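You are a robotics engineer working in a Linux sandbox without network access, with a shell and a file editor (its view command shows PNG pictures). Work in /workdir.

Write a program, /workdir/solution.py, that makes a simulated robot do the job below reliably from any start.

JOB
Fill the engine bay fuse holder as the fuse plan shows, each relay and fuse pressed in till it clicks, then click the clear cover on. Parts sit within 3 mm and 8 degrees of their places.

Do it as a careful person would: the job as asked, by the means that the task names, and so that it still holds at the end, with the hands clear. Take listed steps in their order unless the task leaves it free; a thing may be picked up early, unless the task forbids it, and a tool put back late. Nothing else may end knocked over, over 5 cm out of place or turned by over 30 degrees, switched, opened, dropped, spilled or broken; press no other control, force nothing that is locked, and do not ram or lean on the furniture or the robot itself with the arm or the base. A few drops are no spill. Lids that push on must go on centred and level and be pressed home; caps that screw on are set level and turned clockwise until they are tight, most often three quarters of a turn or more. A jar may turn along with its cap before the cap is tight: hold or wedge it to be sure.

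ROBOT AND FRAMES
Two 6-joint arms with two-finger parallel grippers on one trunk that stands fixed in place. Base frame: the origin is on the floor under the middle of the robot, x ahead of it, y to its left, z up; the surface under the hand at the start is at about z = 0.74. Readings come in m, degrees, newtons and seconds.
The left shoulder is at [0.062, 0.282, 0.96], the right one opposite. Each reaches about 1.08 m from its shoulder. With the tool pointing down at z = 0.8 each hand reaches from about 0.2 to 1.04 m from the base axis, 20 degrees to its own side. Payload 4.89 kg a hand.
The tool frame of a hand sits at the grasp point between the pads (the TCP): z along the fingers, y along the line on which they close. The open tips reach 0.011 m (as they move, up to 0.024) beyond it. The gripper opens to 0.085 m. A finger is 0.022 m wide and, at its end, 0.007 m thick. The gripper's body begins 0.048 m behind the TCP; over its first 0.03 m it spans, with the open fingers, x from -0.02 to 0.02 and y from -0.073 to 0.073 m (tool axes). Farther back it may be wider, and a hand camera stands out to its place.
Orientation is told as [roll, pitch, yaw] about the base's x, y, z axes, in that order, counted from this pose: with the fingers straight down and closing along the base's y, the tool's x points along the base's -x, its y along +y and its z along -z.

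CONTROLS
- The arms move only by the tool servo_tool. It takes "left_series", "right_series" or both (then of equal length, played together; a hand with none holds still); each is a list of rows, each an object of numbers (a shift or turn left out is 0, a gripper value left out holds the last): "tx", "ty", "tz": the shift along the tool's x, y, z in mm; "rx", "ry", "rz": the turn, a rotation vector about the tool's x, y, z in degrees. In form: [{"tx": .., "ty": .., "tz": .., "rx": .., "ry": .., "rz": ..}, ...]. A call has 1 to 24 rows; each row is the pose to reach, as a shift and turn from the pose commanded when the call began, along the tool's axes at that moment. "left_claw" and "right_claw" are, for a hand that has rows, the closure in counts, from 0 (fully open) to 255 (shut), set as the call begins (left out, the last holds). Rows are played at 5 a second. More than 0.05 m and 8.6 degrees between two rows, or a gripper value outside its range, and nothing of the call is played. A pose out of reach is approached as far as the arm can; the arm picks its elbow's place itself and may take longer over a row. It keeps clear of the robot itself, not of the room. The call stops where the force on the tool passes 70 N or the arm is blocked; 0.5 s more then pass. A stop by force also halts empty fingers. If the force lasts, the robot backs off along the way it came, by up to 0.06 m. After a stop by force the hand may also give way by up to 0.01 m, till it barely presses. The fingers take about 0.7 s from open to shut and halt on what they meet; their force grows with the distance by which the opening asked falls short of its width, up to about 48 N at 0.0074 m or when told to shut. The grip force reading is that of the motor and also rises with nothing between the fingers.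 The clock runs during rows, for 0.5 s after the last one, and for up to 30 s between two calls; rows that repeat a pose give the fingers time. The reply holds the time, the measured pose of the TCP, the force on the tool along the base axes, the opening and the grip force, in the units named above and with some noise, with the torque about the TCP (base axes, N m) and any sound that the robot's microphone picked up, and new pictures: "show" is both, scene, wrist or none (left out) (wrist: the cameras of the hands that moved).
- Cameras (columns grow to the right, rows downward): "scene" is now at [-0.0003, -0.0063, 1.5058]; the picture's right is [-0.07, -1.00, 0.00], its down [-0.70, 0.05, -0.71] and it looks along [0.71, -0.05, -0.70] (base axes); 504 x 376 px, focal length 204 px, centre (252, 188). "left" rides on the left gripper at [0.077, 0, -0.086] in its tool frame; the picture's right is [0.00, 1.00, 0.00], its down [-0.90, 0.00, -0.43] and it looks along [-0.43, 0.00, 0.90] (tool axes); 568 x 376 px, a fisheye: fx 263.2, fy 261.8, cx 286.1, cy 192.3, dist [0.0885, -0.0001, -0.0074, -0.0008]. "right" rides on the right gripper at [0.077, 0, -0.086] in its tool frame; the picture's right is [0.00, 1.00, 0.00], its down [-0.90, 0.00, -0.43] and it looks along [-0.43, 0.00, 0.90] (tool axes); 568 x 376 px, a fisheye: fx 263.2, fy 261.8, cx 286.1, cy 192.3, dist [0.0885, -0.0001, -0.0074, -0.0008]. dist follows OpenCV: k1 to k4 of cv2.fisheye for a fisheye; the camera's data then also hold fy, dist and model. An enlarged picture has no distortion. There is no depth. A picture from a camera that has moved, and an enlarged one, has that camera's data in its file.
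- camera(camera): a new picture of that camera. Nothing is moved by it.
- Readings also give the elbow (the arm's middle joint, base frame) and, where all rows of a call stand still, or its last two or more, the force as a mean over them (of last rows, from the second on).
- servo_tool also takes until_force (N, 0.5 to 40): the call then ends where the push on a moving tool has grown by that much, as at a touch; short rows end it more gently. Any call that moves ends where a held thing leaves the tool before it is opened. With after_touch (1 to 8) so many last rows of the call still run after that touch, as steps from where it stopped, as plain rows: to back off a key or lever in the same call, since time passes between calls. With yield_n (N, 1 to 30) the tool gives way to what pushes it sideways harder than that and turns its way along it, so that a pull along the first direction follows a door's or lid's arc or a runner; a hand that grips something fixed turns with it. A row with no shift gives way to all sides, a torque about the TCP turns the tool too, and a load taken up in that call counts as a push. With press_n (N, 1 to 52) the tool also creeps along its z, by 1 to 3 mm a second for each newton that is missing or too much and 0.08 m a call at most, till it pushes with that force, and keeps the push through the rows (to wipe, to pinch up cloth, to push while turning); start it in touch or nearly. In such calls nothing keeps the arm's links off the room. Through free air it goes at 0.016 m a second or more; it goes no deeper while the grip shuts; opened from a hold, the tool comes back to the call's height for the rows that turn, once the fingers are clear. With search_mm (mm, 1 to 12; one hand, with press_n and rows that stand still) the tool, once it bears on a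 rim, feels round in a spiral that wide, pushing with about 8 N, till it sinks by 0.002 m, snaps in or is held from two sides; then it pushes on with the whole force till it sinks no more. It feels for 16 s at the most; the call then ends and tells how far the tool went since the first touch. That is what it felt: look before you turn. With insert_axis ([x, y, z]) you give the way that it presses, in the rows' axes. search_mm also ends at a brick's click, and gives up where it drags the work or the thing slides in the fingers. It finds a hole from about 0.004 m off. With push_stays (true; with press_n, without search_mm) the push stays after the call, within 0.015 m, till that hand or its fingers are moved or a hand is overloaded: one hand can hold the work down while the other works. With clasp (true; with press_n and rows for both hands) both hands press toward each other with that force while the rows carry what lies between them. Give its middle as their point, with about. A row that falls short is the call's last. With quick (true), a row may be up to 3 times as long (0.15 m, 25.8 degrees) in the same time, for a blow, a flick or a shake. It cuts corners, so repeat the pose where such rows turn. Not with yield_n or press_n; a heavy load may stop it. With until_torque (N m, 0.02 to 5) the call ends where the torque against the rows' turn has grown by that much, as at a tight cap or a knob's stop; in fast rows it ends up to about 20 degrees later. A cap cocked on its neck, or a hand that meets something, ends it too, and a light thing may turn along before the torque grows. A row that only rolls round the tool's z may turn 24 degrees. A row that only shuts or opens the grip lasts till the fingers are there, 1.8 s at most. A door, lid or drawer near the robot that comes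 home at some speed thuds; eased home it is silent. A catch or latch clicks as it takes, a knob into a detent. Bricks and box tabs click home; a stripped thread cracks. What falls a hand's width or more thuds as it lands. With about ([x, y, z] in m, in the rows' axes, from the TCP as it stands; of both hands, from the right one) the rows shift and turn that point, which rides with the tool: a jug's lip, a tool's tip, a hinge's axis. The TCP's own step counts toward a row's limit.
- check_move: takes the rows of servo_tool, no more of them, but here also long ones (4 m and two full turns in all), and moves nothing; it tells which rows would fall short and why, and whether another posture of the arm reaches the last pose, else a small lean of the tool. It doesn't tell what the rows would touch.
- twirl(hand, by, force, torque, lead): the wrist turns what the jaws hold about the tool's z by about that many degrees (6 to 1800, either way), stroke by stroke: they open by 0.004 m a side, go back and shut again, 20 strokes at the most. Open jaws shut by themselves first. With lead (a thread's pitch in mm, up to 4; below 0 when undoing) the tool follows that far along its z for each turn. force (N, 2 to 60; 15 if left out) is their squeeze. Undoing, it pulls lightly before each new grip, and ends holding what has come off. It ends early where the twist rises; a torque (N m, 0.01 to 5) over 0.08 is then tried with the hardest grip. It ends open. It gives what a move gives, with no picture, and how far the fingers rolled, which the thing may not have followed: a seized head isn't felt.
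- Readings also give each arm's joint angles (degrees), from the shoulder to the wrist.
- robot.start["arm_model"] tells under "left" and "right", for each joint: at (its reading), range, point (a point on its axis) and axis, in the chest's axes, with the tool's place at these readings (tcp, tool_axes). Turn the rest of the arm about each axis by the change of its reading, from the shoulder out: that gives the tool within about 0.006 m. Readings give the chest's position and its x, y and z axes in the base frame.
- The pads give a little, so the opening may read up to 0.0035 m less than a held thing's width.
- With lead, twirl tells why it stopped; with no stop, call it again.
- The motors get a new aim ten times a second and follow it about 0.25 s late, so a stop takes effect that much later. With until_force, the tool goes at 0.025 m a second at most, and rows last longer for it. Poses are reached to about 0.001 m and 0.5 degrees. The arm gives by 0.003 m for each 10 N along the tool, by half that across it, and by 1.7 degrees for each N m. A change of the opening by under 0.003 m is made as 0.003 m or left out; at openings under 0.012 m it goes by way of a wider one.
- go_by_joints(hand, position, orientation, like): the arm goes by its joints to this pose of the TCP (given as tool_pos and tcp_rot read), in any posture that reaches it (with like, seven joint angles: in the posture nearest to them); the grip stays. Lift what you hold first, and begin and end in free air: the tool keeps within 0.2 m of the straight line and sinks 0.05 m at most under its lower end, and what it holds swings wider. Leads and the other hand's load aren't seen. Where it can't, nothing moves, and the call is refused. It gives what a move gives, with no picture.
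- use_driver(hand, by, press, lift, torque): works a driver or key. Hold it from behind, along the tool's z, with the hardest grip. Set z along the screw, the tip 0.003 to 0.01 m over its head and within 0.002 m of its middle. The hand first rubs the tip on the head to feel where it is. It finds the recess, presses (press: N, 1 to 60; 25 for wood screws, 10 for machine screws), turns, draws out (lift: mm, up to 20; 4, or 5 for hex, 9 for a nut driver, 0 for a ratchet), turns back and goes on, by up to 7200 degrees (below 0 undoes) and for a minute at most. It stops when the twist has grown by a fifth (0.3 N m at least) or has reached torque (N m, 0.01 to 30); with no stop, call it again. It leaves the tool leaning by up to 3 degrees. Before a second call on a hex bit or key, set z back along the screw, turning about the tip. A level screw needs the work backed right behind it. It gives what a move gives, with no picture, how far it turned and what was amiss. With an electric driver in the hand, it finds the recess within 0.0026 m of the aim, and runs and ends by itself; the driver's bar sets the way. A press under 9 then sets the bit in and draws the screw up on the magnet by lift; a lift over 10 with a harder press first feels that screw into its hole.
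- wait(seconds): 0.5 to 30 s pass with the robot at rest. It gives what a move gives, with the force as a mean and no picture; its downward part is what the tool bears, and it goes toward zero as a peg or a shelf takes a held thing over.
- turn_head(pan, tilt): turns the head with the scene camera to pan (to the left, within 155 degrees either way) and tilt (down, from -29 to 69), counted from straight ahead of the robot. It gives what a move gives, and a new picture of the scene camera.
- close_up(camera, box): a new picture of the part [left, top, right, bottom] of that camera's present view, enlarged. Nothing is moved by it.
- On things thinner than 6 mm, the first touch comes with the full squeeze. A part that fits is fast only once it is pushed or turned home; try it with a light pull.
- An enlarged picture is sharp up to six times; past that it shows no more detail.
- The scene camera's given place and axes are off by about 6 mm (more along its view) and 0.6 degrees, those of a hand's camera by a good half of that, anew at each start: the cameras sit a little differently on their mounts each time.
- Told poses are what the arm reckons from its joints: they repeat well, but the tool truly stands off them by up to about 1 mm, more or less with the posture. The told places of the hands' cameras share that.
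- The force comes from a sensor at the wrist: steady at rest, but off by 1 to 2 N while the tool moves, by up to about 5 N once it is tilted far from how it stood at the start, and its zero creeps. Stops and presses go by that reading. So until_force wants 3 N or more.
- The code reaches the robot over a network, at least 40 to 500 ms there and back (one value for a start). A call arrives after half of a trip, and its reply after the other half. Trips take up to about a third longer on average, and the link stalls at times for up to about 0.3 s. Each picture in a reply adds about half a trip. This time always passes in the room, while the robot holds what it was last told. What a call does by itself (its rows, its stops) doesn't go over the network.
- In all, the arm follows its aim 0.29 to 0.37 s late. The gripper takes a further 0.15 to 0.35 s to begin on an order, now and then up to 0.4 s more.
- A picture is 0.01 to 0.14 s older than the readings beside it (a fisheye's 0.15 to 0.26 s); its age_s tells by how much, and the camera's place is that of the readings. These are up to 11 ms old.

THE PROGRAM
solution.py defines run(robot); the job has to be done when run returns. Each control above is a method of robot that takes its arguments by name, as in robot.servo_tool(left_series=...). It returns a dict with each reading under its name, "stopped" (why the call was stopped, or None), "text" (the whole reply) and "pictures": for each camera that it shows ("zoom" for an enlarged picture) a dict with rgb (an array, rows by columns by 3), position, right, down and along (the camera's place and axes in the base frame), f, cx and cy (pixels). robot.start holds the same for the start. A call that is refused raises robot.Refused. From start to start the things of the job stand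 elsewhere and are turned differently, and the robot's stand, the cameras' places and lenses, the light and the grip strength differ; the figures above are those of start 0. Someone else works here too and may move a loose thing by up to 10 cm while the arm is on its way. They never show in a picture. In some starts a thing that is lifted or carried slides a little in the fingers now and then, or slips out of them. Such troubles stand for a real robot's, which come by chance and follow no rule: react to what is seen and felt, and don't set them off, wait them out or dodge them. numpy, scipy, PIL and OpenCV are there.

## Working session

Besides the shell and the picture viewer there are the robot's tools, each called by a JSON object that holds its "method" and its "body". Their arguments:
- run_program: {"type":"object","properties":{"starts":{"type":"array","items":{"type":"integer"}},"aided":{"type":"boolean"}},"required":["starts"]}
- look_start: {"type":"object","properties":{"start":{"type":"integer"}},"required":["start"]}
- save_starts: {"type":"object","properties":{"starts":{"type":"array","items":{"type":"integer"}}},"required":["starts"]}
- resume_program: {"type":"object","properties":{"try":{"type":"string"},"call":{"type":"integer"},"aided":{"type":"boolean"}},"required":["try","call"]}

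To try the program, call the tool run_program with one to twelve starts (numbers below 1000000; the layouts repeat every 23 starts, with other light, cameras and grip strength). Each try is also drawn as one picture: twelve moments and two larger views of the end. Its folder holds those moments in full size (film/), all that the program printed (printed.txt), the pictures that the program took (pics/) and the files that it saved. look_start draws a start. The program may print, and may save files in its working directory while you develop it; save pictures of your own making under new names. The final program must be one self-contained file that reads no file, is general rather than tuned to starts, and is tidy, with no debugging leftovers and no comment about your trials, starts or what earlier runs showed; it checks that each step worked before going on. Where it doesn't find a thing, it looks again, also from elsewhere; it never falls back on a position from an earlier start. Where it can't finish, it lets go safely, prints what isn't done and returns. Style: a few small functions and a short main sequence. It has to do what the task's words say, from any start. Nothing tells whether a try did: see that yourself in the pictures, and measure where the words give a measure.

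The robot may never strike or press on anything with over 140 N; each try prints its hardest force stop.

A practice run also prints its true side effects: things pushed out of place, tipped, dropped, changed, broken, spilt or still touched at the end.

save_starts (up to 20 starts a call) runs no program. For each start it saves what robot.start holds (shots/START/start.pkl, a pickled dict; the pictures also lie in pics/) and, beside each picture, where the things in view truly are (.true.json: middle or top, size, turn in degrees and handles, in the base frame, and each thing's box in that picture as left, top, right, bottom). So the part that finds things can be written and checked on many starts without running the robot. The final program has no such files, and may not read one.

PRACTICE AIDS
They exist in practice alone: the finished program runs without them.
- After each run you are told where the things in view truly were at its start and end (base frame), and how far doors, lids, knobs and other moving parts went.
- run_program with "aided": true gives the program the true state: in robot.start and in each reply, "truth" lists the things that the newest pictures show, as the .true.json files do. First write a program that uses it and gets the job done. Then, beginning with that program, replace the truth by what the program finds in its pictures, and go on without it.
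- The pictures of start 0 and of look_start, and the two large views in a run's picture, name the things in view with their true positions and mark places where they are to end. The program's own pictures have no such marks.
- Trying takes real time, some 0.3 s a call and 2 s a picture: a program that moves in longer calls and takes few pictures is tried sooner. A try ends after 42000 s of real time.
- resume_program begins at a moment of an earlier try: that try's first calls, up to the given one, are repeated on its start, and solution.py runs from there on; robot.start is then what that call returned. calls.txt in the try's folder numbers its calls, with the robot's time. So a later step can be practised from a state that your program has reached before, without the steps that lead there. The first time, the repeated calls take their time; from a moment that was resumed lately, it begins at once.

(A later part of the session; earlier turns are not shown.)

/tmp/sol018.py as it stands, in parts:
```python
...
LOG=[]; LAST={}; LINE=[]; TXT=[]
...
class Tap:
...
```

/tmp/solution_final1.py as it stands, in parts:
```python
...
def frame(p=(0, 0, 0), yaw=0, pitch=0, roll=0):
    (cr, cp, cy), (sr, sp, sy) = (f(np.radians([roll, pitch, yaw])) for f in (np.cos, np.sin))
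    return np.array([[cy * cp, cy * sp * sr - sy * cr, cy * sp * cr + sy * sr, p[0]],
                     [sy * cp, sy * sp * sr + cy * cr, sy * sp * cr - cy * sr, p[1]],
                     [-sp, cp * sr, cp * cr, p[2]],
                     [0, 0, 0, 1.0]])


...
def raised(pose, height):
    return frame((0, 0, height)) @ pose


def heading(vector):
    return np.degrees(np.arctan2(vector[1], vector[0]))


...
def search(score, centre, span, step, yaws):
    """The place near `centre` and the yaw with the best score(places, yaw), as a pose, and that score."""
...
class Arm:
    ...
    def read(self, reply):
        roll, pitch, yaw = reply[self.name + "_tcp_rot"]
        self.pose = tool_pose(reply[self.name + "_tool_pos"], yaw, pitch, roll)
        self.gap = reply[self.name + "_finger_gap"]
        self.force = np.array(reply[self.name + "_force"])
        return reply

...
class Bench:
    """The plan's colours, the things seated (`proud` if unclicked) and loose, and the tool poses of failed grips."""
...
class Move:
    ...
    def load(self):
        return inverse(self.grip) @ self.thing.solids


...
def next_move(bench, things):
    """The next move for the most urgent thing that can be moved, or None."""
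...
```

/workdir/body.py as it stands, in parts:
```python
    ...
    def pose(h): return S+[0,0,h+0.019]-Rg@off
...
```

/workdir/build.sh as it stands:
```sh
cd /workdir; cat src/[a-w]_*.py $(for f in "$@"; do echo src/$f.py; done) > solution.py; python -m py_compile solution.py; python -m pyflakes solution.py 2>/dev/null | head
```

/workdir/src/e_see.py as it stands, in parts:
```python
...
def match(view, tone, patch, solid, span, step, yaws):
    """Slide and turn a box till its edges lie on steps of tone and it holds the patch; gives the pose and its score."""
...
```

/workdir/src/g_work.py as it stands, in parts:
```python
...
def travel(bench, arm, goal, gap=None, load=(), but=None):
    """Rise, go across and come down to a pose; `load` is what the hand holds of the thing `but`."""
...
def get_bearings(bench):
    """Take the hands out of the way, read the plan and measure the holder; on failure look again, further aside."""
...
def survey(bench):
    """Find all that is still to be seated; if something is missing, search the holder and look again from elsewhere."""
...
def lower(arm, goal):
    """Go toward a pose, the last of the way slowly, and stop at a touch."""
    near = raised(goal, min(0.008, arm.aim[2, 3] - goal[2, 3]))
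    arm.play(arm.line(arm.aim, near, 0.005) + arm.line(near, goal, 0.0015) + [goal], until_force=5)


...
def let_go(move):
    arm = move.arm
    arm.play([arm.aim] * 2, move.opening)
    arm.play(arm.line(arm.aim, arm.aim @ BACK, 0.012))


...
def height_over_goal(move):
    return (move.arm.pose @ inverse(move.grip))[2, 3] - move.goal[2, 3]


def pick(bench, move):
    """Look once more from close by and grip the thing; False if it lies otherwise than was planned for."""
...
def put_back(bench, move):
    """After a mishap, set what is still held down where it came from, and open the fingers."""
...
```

```bash
cd /workdir && cat src/x_log.py src/y_diag.py; cat /tmp/t2.py; cat dev.py; sed -n 655,700p runs/023_start21/calls.txt | cut -c1-260
```

```text
import pickle,time
LOG=[]; LAST={}; LINE=[]; TXT=[]
def note(*a): LINE.append(' '.join(f'{1000*x:.1f}' if isinstance(x,float) else str(x) for x in a))
def flush():
    if LINE: TXT.append(' | '.join(LINE)); del LINE[:]
class Tap:
    def __init__(s,r): s.r=r; s.start=r.start; s.Refused=r.Refused; s.n=0
    def __getattr__(s,k):
        def f(**kw):
            rep=getattr(s.r,k)(**kw); s.n+=1
            if 'truth' in rep and rep.get('pictures'): LAST['truth']=rep['truth']
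            LAST['rep']=rep
            if rep.get('stopped') and 'until_force' not in kw or 'left the tool' in str(rep.get('stopped')): note('STOP',s.n,str(rep['stopped'])[:60])
            if 'thud' in rep.get('text',''): note('THUD',s.n)
            return rep
        return f
def keep(tag,view,arm=None,**kw):
    d=dict(vars(view)); 'blank' in d and d.update(blank=cv2.imencode('.png',view.blank.astype(np.uint8))[1]); d['rgb']=cv2.imencode('.png',view.rgb.astype(np.uint8))[1]
    LOG.append(dict(tag=tag,view=d,truth=LAST.get('truth'),arm=arm and arm.name,tool=arm and arm.pose,gap=arm and arm.gap,n=LAST['bench'].robot.n,**kw))
def things_of(truth):
    return [Thing(o['name'].split()[0],frame(o['centre'],o['yaw'],0,o.get('tilt',0))) for o in truth or [] if 'relay' in o['name'] or 'cartridge' in o['name']]
def wrap(f):
    old=globals()[f.__name__[1:]]; globals()[f.__name__[1:]]=lambda *a,**k:f(old,*a,**k)
def state(b): return dict(holder=b.holder,card=b.card,wanted=b.wanted,seated={i:(t.colour,t.pose) for i,t in b.seated.items()},loose=[(t.colour,t.pose) for t in b.loose],arms={a.name:(a.mount,a.holder) for a in b.arms})
@wrap
def _sightings(old,bench,arm,view,colours,known=()):
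    r=old(bench,arm,view,colours,known)
    keep(LAST.get('tag','survey'),view,arm,colours=list(colours),known=[(t.colour,t.pose) for t in known],found=[(t.colour,t.pose,s) for t,s in r],state=state(bench))
    if LAST.get('tag')=='inspect': note('s',*[f'{s:.2f}' for _,s in r])
    return r
@wrap
def _inspect(old,bench,move):
    thing=move.thing; LAST['tag']='inspect'; p=thing.pose
    try: old(bench,move)
    finally: LAST['tag']='survey'
    note('seen',distance(p,thing.pose),round(angle(p,thing.pose)))
    T=[t for t in things_of(LAST.get('truth')) if t.colour==thing.colour and distance(t.pose,thing.pose)<0.02]
    if T and (distance(T[0].pose,thing.pose)>0.002 or angle(T[0].pose,thing.pose)>6): note('ERR',distance(T[0].pose,thing.pose),round(angle(T[0].pose,thing.pose)))
@wrap
def _read_plan(old,view,card):
    keep('scene',view); return old(view,card)
@wrap
def _calibrate(old,views,guess):
    m,h,e=old(views,guess)
    for v in views: keep('cal',v,guess=guess)
    note('cal',guess[:2,3].round(3),h[:3,3].round(4),round(heading(h[:,0]),2).item().__repr__(),e); flush(); return m,h,e
@wrap
def _survey(old,bench):
    flush(); old(bench); note(bench.robot.n,'survey',len(bench.loose),'of',len(bench.missing())); flush()
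    LOG.append(dict(tag='bench',n=bench.robot.n,**state(bench)))
@wrap
def _carry_out(old,bench,move):
    flush(); LOG.append(dict(tag='bench',n=bench.robot.n,**state(bench))); LAST['move']=move
    note(bench.robot.n,move.arm.name[0],move.thing.colour,'I%d'%move.seat if move.seat is not None else 'R' if move.thing.astray else 'S' if abs(move.goal[2,2]-move.thing.pose[2,2])<.1 else 'T',round(np.degrees(np.arccos(min(1,-(move.thing.pose@move.grip)[2,2])))))
    r=old(bench,move)
    if not r: note('MISHAP')
    return r
@wrap
def _lower(old,arm,goal):
    old(arm,goal); note('low',height_over_goal(LAST['move']),'g',arm.gap-LAST['move'].width)
@wrap
def _press(old,arm,forces,**o):
    for f in forces:
        r=old(arm,(f,),**o); note('srch' if o else f'p{f}',height_over_goal(LAST['move']),'*'*r)
        if r: return True
    return False
@wrap
def _get_bearings(old,bench):
    LAST['bench']=bench; old(bench)
@wrap
def _run(old,robot):
    try: old(Tap(robot))
    finally:
        flush(); open('log.txt','w').write('\n'.join(TXT)+'\n'); pickle.dump(LOG,open('out.pkl','wb'))
        print(len(TXT),'lines',sum('MISHAP' in t for t in TXT),'mishaps',sum('left the tool' in t for t in TXT),'slips')
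@wrap
def _travel(old,bench,arm,goal,*a,**k):
    if distance(arm.aim,arm.pose)>0.002 or angle(arm.aim,arm.pose)>0.7: note('off',distance(arm.aim,arm.pose),f'{angle(arm.aim,arm.pose):.1f}')
    old(bench,arm,goal,*a,**k)
_go=Arm.go
def go(self,poses,gap=None):
    try: _go(self,poses,gap)
    finally:
        if distance(self.pose,poses[-1])>0.004: note('short',self.robot.n,((self.pose-poses[-1])[:3,3]*1000).round(),f'{angle(self.pose,poses[-1]):.1f}',len(poses),'at',self.pose[:3,3].round(3))
        if distance(self.pose,poses[-1])>0.02: TXT.append('TEXT '+LAST['rep']['text'].replace('\n',' '))
Arm.go=go

@wrap
def _holder_views(old,bench):
    r=old(bench)
    for v in r: keep('holder',v,state=state(bench))
    return r
@wrap
def _find_stray(old,bench,views,colour):
    t=time.process_time(); r=old(bench,views,colour)
    LOG.append(dict(tag='stray',n=bench.robot.n,colour=colour,pose=r and r.pose))
    note('stray',colour,r and (apply(inverse(bench.holder),r.pose[:3,3])*1000).round(),r and r.pose[2,:3].round(2),round(time.process_time()-t))
    return r
def run(robot):
    s=robot.start
    print({k:s[k] for k in s if k.startswith('right_')}, s.get('stopped'), [l for l in s.get('text','').split('\n') if not l.startswith(('left','right_','chest','head'))])
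    robot.close_up(camera='scene',box=[215,130,355,235]); robot.camera(camera='right')
import sys; sys.path.insert(0,'/workdir')
from dev import *
(name,L),=outs('024_start21')
e=[e for e in L if e['tag']=='inspect' and e['colours']==['clear']][0]; t=Thing(*e['found'][0][:2])
b=bench_from(e['state']); b.loose=[t]; arm=b.arms[1]
for a in b.arms: a.pose=a.aim=a.home
print(t.pose[:3,3].round(3),round(heading(t.pose[:,0])),'holder',b.holder[:3,3].round(3),'card',b.card[:3,3].round(3),round(heading(b.card[:,0])))
m=next_move(b,[t]); arm.pose=t.pose@m.grip; print(m.grip.round(3)[:3])
way=route(b,arm,raised(m.goal@m.grip,0.017),np.array([*hand_boxes(0.0139),*m.load]),m.load,t)
P=arm.line(arm.pose,way[0],0.02)+way; print(len(P))
for p in P[::2]:
    s,tw,az,j=arm.posture(p); print(p[:3,3].round(3),Rotation.from_matrix((p@FLIP)[:3,:3]).as_euler('xyz',degrees=True).round(),round(s,3),round(tw),round(az),j[:,2].round(2))
import glob,pickle,sys,time,os
src=''.join(open(f).read() for f in sorted(glob.glob('/workdir/src/[a-w]_*.py')))
exec(compile(src,'sol','exec'))
from mont import mont
def V(d):
    v=View.__new__(View); v.__dict__.update(d); v.rgb=v.rgb.astype(np.float32); return v
def outs(pat): return [(f.split('/')[-2],pickle.load(open(f,'rb'))) for f in sorted(glob.glob(f'/workdir/runs/{pat}/out.pkl'))]
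def VV(e):
    v=View.__new__(View); v.__dict__.update(e['view']); v.rgb=cv2.imdecode(e['view']['rgb'],1).astype(np.float32)
    if 'blank' in e['view']: v.blank=cv2.imdecode(e['view']['blank'],0)>0
    return v
def things_of(truth):
    return [Thing(o['name'].split()[0],frame(o['centre'],o['yaw'],0,o.get('tilt',0))) for o in truth or [] if 'relay' in o['name'] or 'cartridge' in o['name']]
def bgr(v,g=1): return (255*(np.clip(v.rgb,0,255)/255)**g).astype(np.uint8)[...,::-1].copy()
def draw(im,v,b,col=(0,255,255)):
    p=v.project(apply(b,CORNERS))
    for i in range(8):
        for j in range(i):
            if np.abs(CORNERS[i]-CORNERS[j]).sum()==2: cv2.line(im,tuple((p[i]*16).astype(int)),tuple((p[j]*16).astype(int)),col,1,cv2.LINE_AA,4)
from types import SimpleNamespace as NS
_start=pickle.load(open('/workdir/shots/0/start.pkl','rb'))
def bench_from(st):
    b=Bench(NS(start=_start,Refused=KeyError)); b.holder,b.card,b.wanted=st['holder'],st['card'],st['wanted']
    b.seated={i:Thing(*t) for i,t in st['seated'].items()}; b.loose=[Thing(*t) for t in st['loose']]
    for a in b.arms: a.mount,a.holder=st['arms'][a.name]
    return b
def tone_of(e):
    b=bench_from(e['state']); v=VV(e); got={}
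    global against_table
    old=against_table
    def spy(view,bare): got['t']=old(view,bare); return got['t']
    against_table=spy
    sightings(b,NS(pose=e['tool'],gap=e['gap']),v,[]); against_table=old
    return v,got['t']
655 1675.9 s close_up
656 1678.7 s servo_tool
657 1678.8 s close_up
658 1685.0 s servo_tool
659 1686.3 s servo_tool
660 1686.4 s close_up
661 1689.3 s servo_tool
662 1691.1 s servo_tool
663 1695.9 s servo_tool
664 1701.5 s servo_tool
665 1705.5 s servo_tool
666 1707.0 s servo_tool
667 1712.3 s servo_tool
668 1713.6 s servo_tool
669 1718.8 s servo_tool
670 1720.1 s servo_tool
671 1720.2 s close_up
672 1723.8 s servo_tool
673 1725.1 s servo_tool
674 1725.2 s close_up
675 1728.0 s servo_tool
676 1728.1 s close_up
677 1731.7 s servo_tool
678 1733.1 s servo_tool
679 1733.1 s close_up
680 1738.2 s servo_tool
681 1739.5 s servo_tool
682 1745.5 s servo_tool
683 1746.8 s servo_tool
684 1746.8 s close_up
685 1750.6 s servo_tool
686 1752.0 s servo_tool
687 1752.0 s close_up
688 1755.0 s servo_tool
689 1755.0 s close_up
690 1758.7 s servo_tool
691 1758.8 s close_up
692 1764.8 s servo_tool
693 1764.9 s close_up
694 1768.2 s servo_tool
695 1769.8 s servo_tool
696 1774.4 s servo_tool
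697 1775.7 s servo_tool
698 1778.3 s servo_tool
699 1780.3 s servo_tool
700 1782.2 s servo_tool
```

View /workdir/runs/025_start21/pics/729_zoom.png

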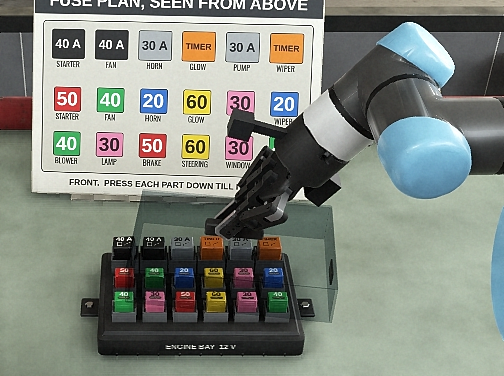

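View /workdir/runs/025_start21/pics/730_right.png

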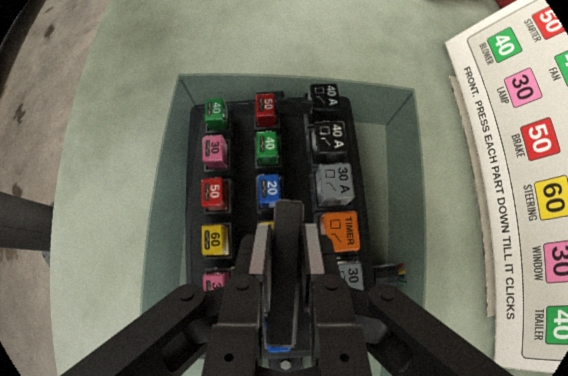

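```bash
cd /workdir && python /tmp/t2.py; tail -8 runs/024_start21/log.txt; tail -4 runs/021_start57/log.txt; tail -6 runs/021_start55/log.txt; grep -h ' clear ' runs/021_*/log.txt runs/020_*/log.txt
```

```text
[ 1.024 -0.425  0.799] 63 holder [ 0.864 -0.071  0.74 ] card [ 1.105 -0.048  0.74 ] -3
[[ 0.766 -0.     0.643 -0.014]
 [-0.    -1.     0.     0.   ]
 [ 0.643 -0.    -0.766  0.02 ]]
15
[ 1.017 -0.438  0.839] [   0.   40. -117.] 0.794 -100 -19 [1.02 1.01]
[ 1.017 -0.438  0.878] [   0.   40. -117.] 0.798 -100 -19 [1.06 1.05]
[ 1.017 -0.438  0.898] [   0.   40. -117.] 0.8 -100 -19 [1.08 1.07]
[ 0.987 -0.367  0.898] [   0.   40. -111.] 0.774 -98 -15 [1.08 1.07]
[ 0.956 -0.297  0.898] [   0.   40. -106.] 0.752 -97 -11 [1.08 1.08]
[ 0.925 -0.226  0.898] [   0.   40. -101.] 0.736 -96 -6 [1.08 1.08]
[ 0.895 -0.156  0.898] [  0.  40. -95.] 0.726 -95 -2 [1.08 1.08]
[ 0.864 -0.086  0.898] [  0.  40. -90.] 0.722 -94 3 [1.08 1.08]
512 r green T 45 | s 1.14 | seen 2.2 178 | ERR 2.0 2
516 r green S 0 | s 1.13 | seen 0.5 2 | low -0.1 g 0.2
526 r green T 45 | s 1.26 | seen 0.8 1
528 r green T 37 | s 1.17 | seen 0.1 1 | low -0.3 g 0.1
537 r green I17 0 | s 1.28 | seen 0.1 0 | low 6.0 g 0.0 | p14 0.1 * | off 7.1 0.0
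560 r clear I18 40 | s 1.28 | seen 1.3 0 | low 14.4 g 0.1 | p14 13.7  | srch 13.2  | low -11.4 g 0.1 | MISHAP
597 survey 1 of 1
597 r clear I18 40 | s 1.16 | seen 0.7 0 | low 6.3 g 0.1 | p14 6.0  | p24 5.7  | p34 4.8 * | off 17.1 0.5
589 l red T 45 | s 1.29 | seen 1.1 1 | ERR 0.5 179 | low 0.5 g 0.0
600 l red I14 0 | s 1.26 | seen 1.1 180
602 l red I14 0 | s 1.28 | seen 0.7 1 | low 9.4 g 0.1 | p14 1.1 * | off 5.2 0.0
623 r clear I18 40 | s 1.22 | seen 0.7 0 | low 2.2 g 0.0 | p14 1.6  | p24 1.7  | p34 1.3  | p44 0.5 *
696 r blue I11 0 | s 1.25 | seen 1.0 0 | low 7.8 g -0.1 | p14 4.9  | p24 0.4 * | off 13.3 0.3 | short 716 [-1.  2. -4.] 0.5 20 at [ 0.911 -0.232  1.018]
720 r clear I18 8 | s 1.27 | seen 0.6 0 | low 9.1 g -0.1 | p14 8.8  | srch 8.6  | low 8.6 g -0.1 | MISHAP
stray clear [-20. -14.  92.] [-0.11  0.16  0.98] 10 | 771 survey 1 of 1
771 r clear R 11 | low 11.4 g -0.1
802 survey 1 of 1
802 r clear I18 0 | s 1.25 | seen 1.2 0 | low 1.2 g -0.1 | p14 1.4  | p24 1.3  | p34 1.2  | p44 0.3 *
641 r clear I18 15 | s 1.26 | seen 1.3 0 | low 1.5 g -0.1 | p14 1.4  | p24 1.4  | p34 1.2  | p44 0.3 *
638 r clear I18 15 | s 1.28 | seen 0.5 0 | low 1.5 g 0.1 | p14 1.0  | p24 0.9  | p34 0.0 *
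630 r clear I18 15 | s 1.28 | seen 0.7 0 | low 1.5 g 0.1 | p14 1.2  | p24 1.0  | p34 0.0 *
590 r clear I18 22 | s 1.29 | seen 1.0 0 | low 1.7 g 0.0 | p14 1.4  | p24 0.7 * | off 15.6 0.0
642 r clear I18 0 | s 1.26 | seen 0.5 0 | low 1.5 g 0.0 | p14 1.3  | p24 1.3  | p34 1.1  | p44 0.1 *
762 r clear I18 22 | s 1.29 | seen 0.8 1 | low 0.3 g 0.1 | p14 0.2  | p24 -0.6 * | off 15.1 0.1
676 r clear I18 22 | s 1.29 | seen 0.6 0 | low 2.0 g 0.0 | p14 1.5  | p24 1.3  | p34 1.0  | p44 0.0 *
714 r clear I18 0 | s 1.25 | seen 0.7 0 | low 1.5 g -0.1 | p14 1.2  | p24 0.1 * | off 13.6 0.1
647 r clear I18 15 | s 1.27 | seen 1.0 0 | low 1.9 g 0.1 | p14 1.6  | p24 0.9 * | off 13.3 0.7
720 r clear I18 8 | s 1.27 | seen 0.6 0 | low 9.1 g -0.1 | p14 8.8  | srch 8.6  | low 8.6 g -0.1 | MISHAP
stray clear [-20. -14.  92.] [-0.11  0.16  0.98] 10 | 771 survey 1 of 1
771 r clear R 11 | low 11.4 g -0.1
802 r clear I18 0 | s 1.25 | seen 1.2 0 | low 1.2 g -0.1 | p14 1.4  | p24 1.3  | p34 1.2  | p44 0.3 *
681 r clear I18 8 | s 1.25 | seen 0.7 0 | low 1.3 g 0.0 | p14 1.2  | p24 0.1 * | off 12.6 0.0
623 r clear I18 40 | s 1.22 | seen 0.7 0 | low 2.2 g 0.0 | p14 1.6  | p24 1.7  | p34 1.3  | p44 0.5 *
1205 r clear I18 15 | s 1.26 | seen 0.3 0 | DROP [  47. -104.  138.] | MISHAP
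stray clear [ 64. -94. 100.] [0.18 0.22 0.96] 3 | 1256 survey 1 of 1
1256 r clear R 35 | low 2.8 g 0.0
1294 r clear I18 0 | s 1.23 | seen 0.1 0 | low 1.7 g 0.0 | p14 1.4  | p24 1.3  | p34 1.2  | p44 0.3 *
1263 r clear I18 8 | s 1.26 | seen 0.7 0 | DROP [  0. -51. 138.] | MISHAP
stray clear [ 21. -55.  96.] [-0.18 -0.09  0.98] 4 | 1311 survey 1 of 1
1311 r clear R 26 | low 2.0 g 0.0
1341 r clear I18 8 | s 1.26 | seen 0.2 1 | low 1.6 g 0.0 | p14 1.3  | p24 1.2  | p34 0.1 *
700 r clear I18 15 | s 1.25 | seen 0.9 0 | DROP [   6. -192.  138.] | MISHAP
stray clear [  10. -182.  103.] [0.18 0.09 0.98] 4 | 744 survey 1 of 1
744 r clear R 11 | low 10.9 g 0.1
776 r clear I18 15 | s 1.26 | seen 0.4 0 | low 1.8 g 0.1 | p14 1.3  | p24 1.6  | p34 1.5  | p44 0.0 *
1078 r clear I18 0 | s 1.19 | seen 6.1 0
1080 r clear I18 0 | s 1.26 | seen 6.4 0
1082 r clear I18 0 | s 1.23 | seen 1.3 0 | DROP [  2. -29. 138.] | MISHAP
short 1092 [-2.  3.  3.] 0.5 22 at [ 0.448 -0.547  1.023] | stray clear [-14. -53.  99.] [ 0.26 -0.13  0.96] 3 | 1126 survey 1 of 1
1126 r clear R 17 | low 2.3 g 0.0
1159 r clear I18 0 | s 1.21 | seen 0.6 0 | low 1.6 g 0.0 | p14 1.4  | p24 0.1 * | off 13.7 0.0
1126 r clear I18 15 | s 1.31 | seen 1.3 0 | DROP [ 30. -98. 138.] | MISHAP
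stray clear [  11. -101.  101.] [0.23 0.14 0.96] 3 | 1171 survey 1 of 1
1171 r clear R 16 | low 2.5 g 0.0
1202 r clear I18 15 | s 1.30 | seen 1.1 0 | low 1.9 g 0.0 | p14 1.4  | p24 0.3 * | off 15.3 0.1
689 r clear I18 8 | s 1.25 | seen 0.8 0 | DROP [  62. -180.  138.] | MISHAP
stray clear [  74. -144.   97.] [-0.28  0.04  0.96] 4 | 735 survey 1 of 1
735 r clear R 16 | MISHAP
short 768 [-2. -2.  4.] 0.3 23 at [0.448 0.548 1.024] | stray clear [  75. -150.   97.] [-0.28  0.03  0.96] 3 | 774 survey 1 of 1
774 r clear R 19 | MISHAP
stray clear [  75. -143.  100.] [-0.25  0.02  0.97] 3 | 818 survey 1 of 1
818 r clear R 17 | MISHAP
stray clear [  77. -147.   98.] [-0.28  0.01  0.96] 3 | 857 survey 1 of 1
857 r clear R 18 | MISHAP
stray clear [  74. -142.  100.] [-0.25  0.02  0.97] 3 | 902 survey 1 of 1
902 r clear R 17 | MISHAP
stray clear [  76. -144.   98.] [-0.26  0.03  0.97] 3 | 942 survey 1 of 1
942 r clear R 18 | MISHAP
stray clear [  75. -140.   98.] [-0.27  0.05  0.96] 3 | 982 survey 1 of 1
982 r clear R 16 | MISHAP
stray clear [  74. -143.  101.] [-0.23  0.03  0.97] 3 | 1023 survey 1 of 1
1023 r clear R 21 | MISHAP
stray clear [  78. -146.   96.] [-0.28  0.05  0.96] 3 | 1060 survey 1 of 1
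1060 r clear R 20 | MISHAP
short 1066 [ 0.  0. -5.] 0.6 22 at [0.899 0.101 1.057] | stray clear [  79. -147.   97.] [-0.27  0.02  0.96] 3 | 1101 survey 1 of 1
1101 r clear R 22 | MISHAP
stray clear [  77. -141.   99.] [-0.25  0.04  0.97] 3 | 1143 survey 1 of 1
1143 r clear R 18 | MISHAP
stray clear [  81. -147.   96.] [-0.27  0.01  0.96] 3 | 1187 survey 1 of 1
1187 r clear R 18 | MISHAP
stray clear [  77. -135.  103.] [-0.22  0.02  0.98] 3 | 1231 survey 1 of 1
1231 r clear R 16 | MISHAP
stray clear [  82. -149.   95.] [-0.28  0.02  0.96] 3 | 1271 survey 1 of 1
1271 r clear R 19 | MISHAP
stray clear [  80. -147.   99.] [-0.25  0.02  0.97] 3 | 1311 survey 1 of 1
1311 r clear R 17 | MISHAP
short 1347 [-3. -3. -0.] 0.2 23 at [0.447 0.547 1.02 ] | stray clear [  82. -147.   94.] [-0.28  0.04  0.96] 4 | 1354 survey 1 of 1
1354 r clear R 23 | MISHAP
short 1359 [-2.  1. -4.] 0.2 28 at [ 0.448 -0.549  1.016] | stray clear [  79. -137.  100.] [-0.26  0.02  0.97] 4 | 1397 survey 1 of 1
1397 r clear R 18 | MISHAP
stray clear [  81. -144.   96.] [-0.28  0.05  0.96] 4 | 1438 survey 1 of 1
1438 r clear R 19 | MISHAP
stray clear [  81. -145.   95.] [-0.26  0.03  0.96] 4 | 1477 survey 1 of 1
1477 r clear R 18 | MISHAP
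stray clear [  80. -144.   97.] [-0.25  0.03  0.97] 4 | 1516 survey 1 of 1
1516 r clear R 22 | MISHAP
stray clear [  81. -142.  100.] [-0.26 -0.01  0.97] 4 | 1561 survey 1 of 1
1561 r clear R 17 | MISHAP
stray clear [  80. -140.   98.] [-0.25  0.03  0.97] 4 | 1603 survey 1 of 1
1603 r clear R 17 | MISHAP
stray clear [  84. -151.   95.] [-0.27  0.03  0.96] 4 | 1644 survey 1 of 1
1644 r clear R 18 | MISHAP
stray clear [  83. -148.   95.] [-0.26  0.04  0.96] 4 | 1690 survey 1 of 1
1690 r clear R 23 | MISHAP
stray clear [  84. -144.   96.] [-0.29  0.02  0.96] 4 | 1729 survey 1 of 1
1729 r clear R 19 | MISHAP
stray clear [  80. -136.   99.] [-0.23  0.03  0.97] 4 | 1770 survey 1 of 1
1770 r clear R 16 | MISHAP
stray clear [  84. -145.   95.] [-0.27  0.02  0.96] 4 | 1810 survey 1 of 1
1810 r clear R 27 | MISHAP
stray clear [  82. -142.  100.] [-0.25  0.01  0.97] 4 | 1847 survey 1 of 1
1847 r clear R 17 | MISHAP
stray clear [  82. -143.   96.] [-0.27  0.04  0.96] 4 | 1886 survey 1 of 1
1886 r clear R 23 | MISHAP
stray clear [  85. -142.   94.] [-0.27  0.03  0.96] 4 | 1928 survey 1 of 1
1928 r clear R 18 | MISHAP
stray clear [  84. -138.   95.] [-0.27  0.02  0.96] 3 | 1969 survey 1 of 1
```

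```bash
cd /workdir && cat > /tmp/lows.py <<'E'
import glob,re,collections
import numpy as np
for f in sorted(glob.glob('runs/0[12]*/log.txt')):
    if not re.search(r'runs/0(1[6-9]|2)',f): continue
    L=open(f).read().split('\n'); out=[]; n=0; slips=0; thud=0
    for l in L:
        m=re.match(r'\d+ [lr] (\w+) ([TSIR])\d* (\d+)',l)
        if not m: continue
        lo=re.findall(r'low (-?[\d.]+)',l)
        slips+='left the tool' in l; thud+=l.count('THUD')
        if m[2] in 'TS' and lo:
            n+=1
            if float(lo[0])>1.6: out.append(f'{m[1][:3]}{m[3]}:{lo[0]}')
    print(f.split('/')[1],n,'slips',slips,'thud',thud,' '.join(out))
E
python /tmp/lows.py; grep -h "" runs/023_start21/printed.txt; grep -l THUD runs/*/log.txt | wc -l
```

```text
016_start0 20 slips 2 thud 0 red45:3.3
016_start1 25 slips 1 thud 1 
016_start2 24 slips 0 thud 0 
016_start3 27 slips 0 thud 0 
016_start4 6 slips 0 thud 0 
016_start5 21 slips 0 thud 0 
017_start0 30 slips 2 thud 0 yel45:2.6 red45:24.2 blu45:2.4
017_start10 27 slips 0 thud 0 
017_start11 27 slips 6 thud 0 gre45:14.2 blu8:3.6 gre0:2.5 gre45:10.8
017_start24 27 slips 0 thud 0 
017_start28 12 slips 0 thud 0 
017_start4 22 slips 0 thud 0 
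017_start6 21 slips 0 thud 0 
017_start7 25 slips 0 thud 0 
017_start8 29 slips 5 thud 0 red45:2.5
017_start9 24 slips 0 thud 0 
018_start0 55 slips 1 thud 0 pin22:2.3 bla37:3.3 gre30:2.3
018_start11 11 slips 1 thud 0 
018_start4 35 slips 1 thud 1 
018_start9 36 slips 0 thud 0 
020_start0 37 slips 5 thud 0 blu30:2.7
020_start10 45 slips 0 thud 0 
020_start2 25 slips 0 thud 0 
020_start4 35 slips 0 thud 0 gre53:1.7
020_start6 39 slips 0 thud 0 
020_start9 25 slips 0 thud 0 
021_start46 28 slips 0 thud 0 
021_start47 31 slips 0 thud 0 
021_start48 24 slips 1 thud 0 bla45:8.3 ora45:3.9 gre45:2.1
021_start49 26 slips 0 thud 0 
021_start50 29 slips 0 thud 0 
021_start51 26 slips 5 thud 0 ora30:3.9 gre45:2.5 pin45:2.0 pin45:3.5
021_start52 26 slips 2 thud 0 ora37:22.3 blu45:2.9
021_start53 32 slips 0 thud 0 
021_start54 28 slips 0 thud 0 
021_start55 28 slips 2 thud 0 ora45:3.1 yel45:2.1
021_start56 31 slips 0 thud 0 
021_start57 31 slips 0 thud 0 
024_start13 23 slips 1 thud 0 red37:2.7 pin30:2.2
024_start21 23 slips 0 thud 0 yel45:3.0
Looking again: the blue fuse is not where it was.
Looking again: the left arm was held up: stopped in row 5 (left hand): the held thing left the tool; the commanded pose is now the measured one.
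Looking again: the right arm was held up: stopped in row 22 (right hand): the held thing left the tool; the commanded pose is now the measured one.
Looking again: the right arm was held up: None.
The holder is filled and the cover is on.
3
```

```bash
cd /workdir && cat runs/024_start21/log.txt | cut -c1-200; cat runs/024_start13/log.txt | grep -E "MISHAP|low [2-9]\.. g[^p]*$" | cut -c1-200
```

```text
cal [ 0.863 -0.069] [ 0.8642 -0.0689  0.7401] 0.37 0.4
cal [ 0.865 -0.07 ] [ 0.8642 -0.0714  0.7403] -0.15 0.3
53 survey 19 of 19
65 l yellow S 8 | s 1.16 | seen 2.1 1 | low 0.4 g 0.2
76 r orange T 45 | s 1.24 | seen 0.4 4 | low -0.3 g 0.2
87 r orange I5 0 | s 1.24 | seen 1.2 0 | low 10.3 g 0.0 | p14 5.6  | p24 4.2  | p34 -0.3 *
98 r grey T 30 | s 1.24 1.24 | seen 0.8 1 | low -1.8 g 0.2
107 l grey I2 40 | s 1.08 1.08 | seen 1.8 0 | low 9.4 g 0.0 | p14 9.4  | p24 3.9  | p34 0.1 *
123 r black T 45 | off 19.3 1.3 | s 1.15 1.16 | seen 2.3 0 | low 0.4 g 0.2
135 r black I1 22 | s 1.34 1.34 | seen 0.8 0 | low 6.1 g 0.0 | p14 4.7  | p24 0.1 *
145 r black T 45 | off 13.5 0.5 | s 1.25 1.27 | seen 0.7 1 | low -0.2 g 0.2
155 l black I0 22 | s 1.31 1.31 | seen 2.2 1 | low 7.6 g 0.0 | p14 6.6  | p24 6.0  | p34 4.5  | p44 -0.1 *
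171 r grey T 53 | s 1.15 1.18 | seen 1.4 2 | low -0.5 g 0.2
183 r grey I4 0 | s 0.96 1.00 | seen 0.9 0 | low 9.6 g 0.0 | p14 6.1  | p24 4.6  | p34 0.0 *
195 r orange T 45 | off 19.3 0.7 | s 1.22 | seen 1.1 1
197 r orange T 45 | s 1.21 | seen 1.6 1 | low -1.6 g 0.2
208 r orange I3 8 | s 1.28 | seen 1.1 0 | low 8.2 g 0.0 | p14 6.2  | p24 5.0  | p34 0.2 *
220 l pink T 37 | off 17.5 0.8 | s 1.24 | seen 1.4 1 | low -0.8 g 0.1
231 r pink I10 0 | s 1.21 | seen 2.2 0 | low 7.5 g 0.0 | p14 3.7  | p24 -0.1 *
246 r blue T 37 | off 13.8 0.2 | s 1.09 | seen 1.6 6
248 r blue T 37 | s 1.19 | seen 0.3 1 | low -0.3 g 0.1
256 r blue I8 0 | s 1.27 | seen 1.4 1 | low 9.7 g 0.0 | p14 4.4  | p24 -0.1 *
268 r red T 45 | off 14.4 0.2 | s 1.28 | seen 0.8 7 | low 0.3 g 0.1
277 r red I14 0 | s 1.29 | seen 0.4 1 | low 7.8 g 0.0 | p14 4.7  | p24 0.1 *
288 l red T 45 | off 13.2 0.5 | s 1.29 | seen 0.9 1 | low -0.8 g 0.1
300 l red I6 0 | s 1.30 | seen 0.7 1 | low 6.0 g 0.0 | p14 0.1 *
309 l pink T 45 | off 6.2 0.1 | s 1.09 | seen 1.5 180
311 l pink T 45 | s 1.22 | seen 1.5 0 | low -0.8 g 0.1
320 r pink I13 0 | s 1.22 | seen 1.6 0 | low 8.1 g 0.0 | p14 5.2  | p24 0.0 *
333 l blue T 45 | off 12.8 0.1 | s 1.14 | seen 0.3 179
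337 l blue T 45 | s 1.23 | seen 1.5 1 | low -0.9 g 0.1
346 r blue I11 0 | s 1.25 | seen 1.7 0 | low 7.8 g 0.0 | p14 5.1  | p24 3.7  | p34 -0.3 *
360 l yellow T 45 | off 18.9 0.1 | s 1.26 | seen 1.2 2 | low 3.0 g 0.1
370 r yellow I9 0 | s 1.29 | seen 1.9 0 | low 10.4 g 0.0 | p14 4.2  | p24 0.1 *
383 l green T 30 | off 13.2 0.1 | s 1.11 | seen 0.6 1 | low -0.1 g 0.1
396 l green I12 0 | s 1.27 | seen 0.7 0 | low 6.1 g 0.0 | p14 1.9  | p24 0.1 *
406 l pink T 37 | off 12.1 0.2 | s 1.06 | seen 1.1 1 | low -1.0 g 0.1
416 r pink I16 0 | s 1.23 | seen 1.9 1 | low 8.0 g 0.0 | p14 5.1  | p24 0.0 *
428 l green T 30 | off 11.1 0.1 | s 1.12 | seen 1.4 0 | ERR 1.1 179 | low 0.3 g 0.1
441 l green I7 8 | s 1.12 | seen 1.8 180
443 l yellow T 53 | s 1.12 | seen 1.3 180
447 l yellow T 45 | s 1.10 | seen 0.4 0 | low 1.0 g 0.1
457 r yellow I15 0 | s 1.29 | seen 3.3 0 | low 7.7 g 0.0 | p14 4.6  | p24 -0.2 *
469 l green T 45 | off 9.5 0.1 | s 1.14 | seen 1.3 1 | low -0.5 g 0.1
480 l green T 37 | s 1.17 | seen 0.7 0 | low -0.9 g 0.1
490 r green I7 0 | s 1.28 | seen 1.9 0 | low 5.5 g 0.0 | p14 0.2 *
502 l green S 0 | off 7.4 0.1 | s 1.15 | seen 1.6 2 | ERR 1.4 179 | low 0.2 g 0.2
512 r green T 45 | s 1.14 | seen 2.2 178 | ERR 2.0 2
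516 r green S 0 | s 1.13 | seen 0.5 2 | low -0.1 g 0.2
526 r green T 45 | s 1.26 | seen 0.8 1
528 r green T 37 | s 1.17 | seen 0.1 1 | low -0.3 g 0.1
537 r green I17 0 | s 1.28 | seen 0.1 0 | low 6.0 g 0.0 | p14 0.1 * | off 7.1 0.0
560 r clear I18 40 | s 1.28 | seen 1.3 0 | low 14.4 g 0.1 | p14 13.7  | srch 13.2  | low -11.4 g 0.1 | MISHAP
597 survey 1 of 1
597 r clear I18 40 | s 1.16 | seen 0.7 0 | low 6.3 g 0.1 | p14 6.0  | p24 5.7  | p34 4.8 * | off 17.1 0.5
301 r red T 37 | off 13.7 0.0 | short 302 [3. 1. 4.] 0.5 24 at [0.453 0.551 1.024] | s 1.23 | seen 0.8 0 | low 2.7 g 0.0
312 r red I14 0 | s 1.31 | seen 3.8 1 | STOP 317 stopped in row 13 (right hand): the held thing left the tool | short 317 [-90. -36. -15.] 78.4 26 at [ 0.728 -0.039  0.816] | MISHAP
364 l pink T 30 | off 13.6 0.1 | s 1.06 | seen 1.0 1 | low 2.2 g 0.0
```

```bash
cd /workdir && python - <<'E'
import json,glob
f=sorted(glob.glob('shots/0/pics/*scene*.true.json'))[0]
for o in json.load(open(f)) if isinstance(json.load(open(f)),list) else json.load(open(f))['things']:
    if 'cover' in o['name'] or 'holder' in o['name']: print(o)
E
cat src/y_slip.py; sed -n 1,12p runs/023_start21/calls.txt; tail -3 runs/023_start21/calls.txt; ls runs/023_start21
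```

```text
def run(robot):
    robot=Tap(robot)
    st=dict(robot.start); st['pictures']={k:robot.camera(camera=k)['pictures'][k] for k in ('left','right')}
    robot.start=st
    arm=Arm(robot,'right'); tool=arm.pose
    def pink():
        robot.close_up(camera='scene',box=[200,150,300,230])
        return [(o['centre'],o['yaw'],o.get('tilt')) for o in LAST['truth'] if 'pink' in o['name'] and abs(o['centre'][1]+0.125)>0.003]
    print(tool[:3,3].round(4),arm.gap,pink())
    r=arm.play([tool]*2,gap=GAP); print(r['time_s'],arm.gap,r['right_finger_force'],pink())
    up=raised(tool,0.075)
    goal=frame((0.818,-0.015,up[2,3]))@frame(yaw=-90)@frame(-tool[:3,3])@tool
    if not arm.reaches(goal): goal=frame((0.818,-0.015,up[2,3]))@frame(yaw=90)@frame(-tool[:3,3])@tool
    for k in range(4):
        a,b=(up,goal) if k%2==0 else (goal,up)
        r=arm.play(arm.line(arm.aim,a,0.02)+[a]+arm.line(a,b)+[b]*3)
        print(k,r['time_s'],r['stopped'],arm.pose[:3,3].round(3),arm.gap,r['right_finger_force'],pink())
        if r['stopped']: robot.wait(seconds=1); print(pink()); break
GAP=0
1 2.7 s servo_tool
2 5.2 s servo_tool
3 6.3 s turn_head
4 6.5 s close_up
5 13.6 s servo_tool
6 14.9 s servo_tool
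7 14.9 s close_up
8 18.0 s servo_tool
9 18.1 s close_up
10 22.5 s servo_tool
11 22.6 s close_up
12 28.2 s servo_tool
703 1788.0 s servo_tool
704 1793.2 s servo_tool
705 1794.5 s servo_tool
calls.txt
film
film.png
pics
printed.txt
solution.py
```

```bash
cd /workdir && ls shots/0 shots/0/pics; python - <<'E'
import json,glob
for f in sorted(glob.glob('shots/0/**/*.true.json',recursive=True))[:3]:
    d=json.load(open(f)); d=d if isinstance(d,list) else [v for v in d.values() if isinstance(v,list)][0]
    print(f,[o for o in d if not ('relay' in o['name'] or 'cartridge' in o['name'])])
E
sed -n 1,40p src/x_aided.py
```

```text
shots/0:
pics
start.pkl

shots/0/pics:
000_left.json
000_left.png
000_left.true.json
000_right.json
000_right.png
000_right.true.json
000_scene.json
000_scene.png
000_scene.true.json
shots/0/pics/000_left.true.json []
shots/0/pics/000_right.true.json []
shots/0/pics/000_scene.true.json []

import pickle
LOG=[]; LAST={}; LINE=[]
def note(*a): LINE.append(' '.join(f'{1000*x:.1f}' if isinstance(x,float) else str(x) for x in a))
class Tap:
    def __init__(s,r): s.r=r; s.start=r.start; s.Refused=r.Refused; s.n=0
    def __getattr__(s,k):
        def f(**kw):
            rep=getattr(s.r,k)(**kw); s.n+=1
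            if 'truth' in rep and rep.get('pictures'): LAST['truth']=rep['truth']
            LAST['rep']=rep
            return rep
        return f
def keep(tag,view,arm=None,**kw):
    d=dict(vars(view)); d['rgb']=cv2.imencode('.png',view.rgb.astype(np.uint8))[1]
    LOG.append(dict(tag=tag,view=d,truth=LAST.get('truth'),arm=arm and arm.name,tool=arm and arm.pose,gap=arm and arm.gap,**kw))
def things_of(truth):
    out=[]
    for o in truth:
        if 'relay' in o['name'] or 'cartridge' in o['name']:
            out.append(Thing(o['name'].split()[0],frame(o['centre'],o['yaw'],0,o.get('tilt',0))))
    return out
def inspect(bench,arm,thing):
    v=arm.look(apply(thing.boxes(0.022)[0],CORNERS))
    keep('inspect',v,arm,colour=thing.colour,pose=thing.pose)
    c=[t for t in things_of(LAST['truth']) if t.colour==thing.colour]
    if not c: raise Blocked('not seen')
    t=min(c,key=lambda t:distance(t.pose,thing.pose))
    note('seen',distance(t.pose,thing.pose),round(angle(t.pose,thing.pose)))
    thing.pose=t.pose
def survey(bench):
    bench.loose=[]
    for a in bench.arms:
        use(bench,a)
        for x,y in ((0.1,0.14),(0.1,0.44),(-0.14,0.44),(-0.14,0.14)):
            t=apply(bench.holder,[x,a.side*y,0])
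            travel(bench,a,viewpoints(a,t,0,0.42)[0])
            keep('survey',a.look(apply(a.pose@a.lens,[(-.55,-.95,1),(.55,.1,1)])),a)
            for t in things_of(LAST['truth']):
                if t.pose[2,3]<0.77 and all(distance(t.pose,u.pose)>0.01 for u in bench.loose): bench.loose.append(t)
```

```bash
cd /workdir && python - <<'E'
import pickle
L=pickle.load(open('runs/024_start21/out.pkl','rb'))
for e in L:
    if e.get('truth') and e['n']>=555:
        c=[o for o in e['truth'] if 'cover' in o['name']]
        if c: print(e['n'],e['tag'],{k:v for k,v in c[0].items() if k!='box'})
E
cat > src/y_cov.py <<'E'
def run(robot):
    robot=Tap(robot); bench=Bench(robot); get_bearings(bench); survey(bench); del LOG[:]
    cover=[t for t in bench.loose if t.colour=='clear'][0]
    def rel(tag,arm):
        robot.camera(camera=arm.name)
        o=[o for o in LAST['truth'] if 'cover' in o['name']]
        if not o: print(tag,'-',end=' | '); return
        o=o[0]; c=np.array(o.get('centre') or o.get('middle'))
        d=frame(yaw=-heading(arm.pose[:,1])+90)[:3,:3]@(c-arm.pose[:3,3])
        print(tag,(d*1000).round(1),o.get('tilt'),round(float(np.linalg.norm(arm.force)),1),end=' | ')
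    for i in range(6):
        try:
            move=next_move(bench,[cover]); LAST['move']=move; arm=move.arm
            if not pick(bench,move): continue
            print(round(np.degrees(np.arccos(min(1,-(cover.pose@move.grip)[2,2])))),end=': ')
            rel('grip',arm)
            travel(bench,arm,raised(move.goal@move.grip,0.055),load=move.load,but=cover); rel('over',arm)
            move=replace(move,goal=cover.pose); LAST['move']=move
            travel(bench,arm,raised(move.goal@move.grip,0.025),load=move.load,but=cover); rel('back',arm)
            lower(arm,raised(move.goal@move.grip,-0.002)); print(round(1000*height_over_goal(move),1))
            let_go(move)
        except Blocked as e:
            print('X',e); put_back(bench,move); survey(bench); del LOG[:]
            cover=[t for t in bench.loose if t.colour=='clear'][0]
E
sh build.sh x_log y_cov
```

```text
(no output)
```

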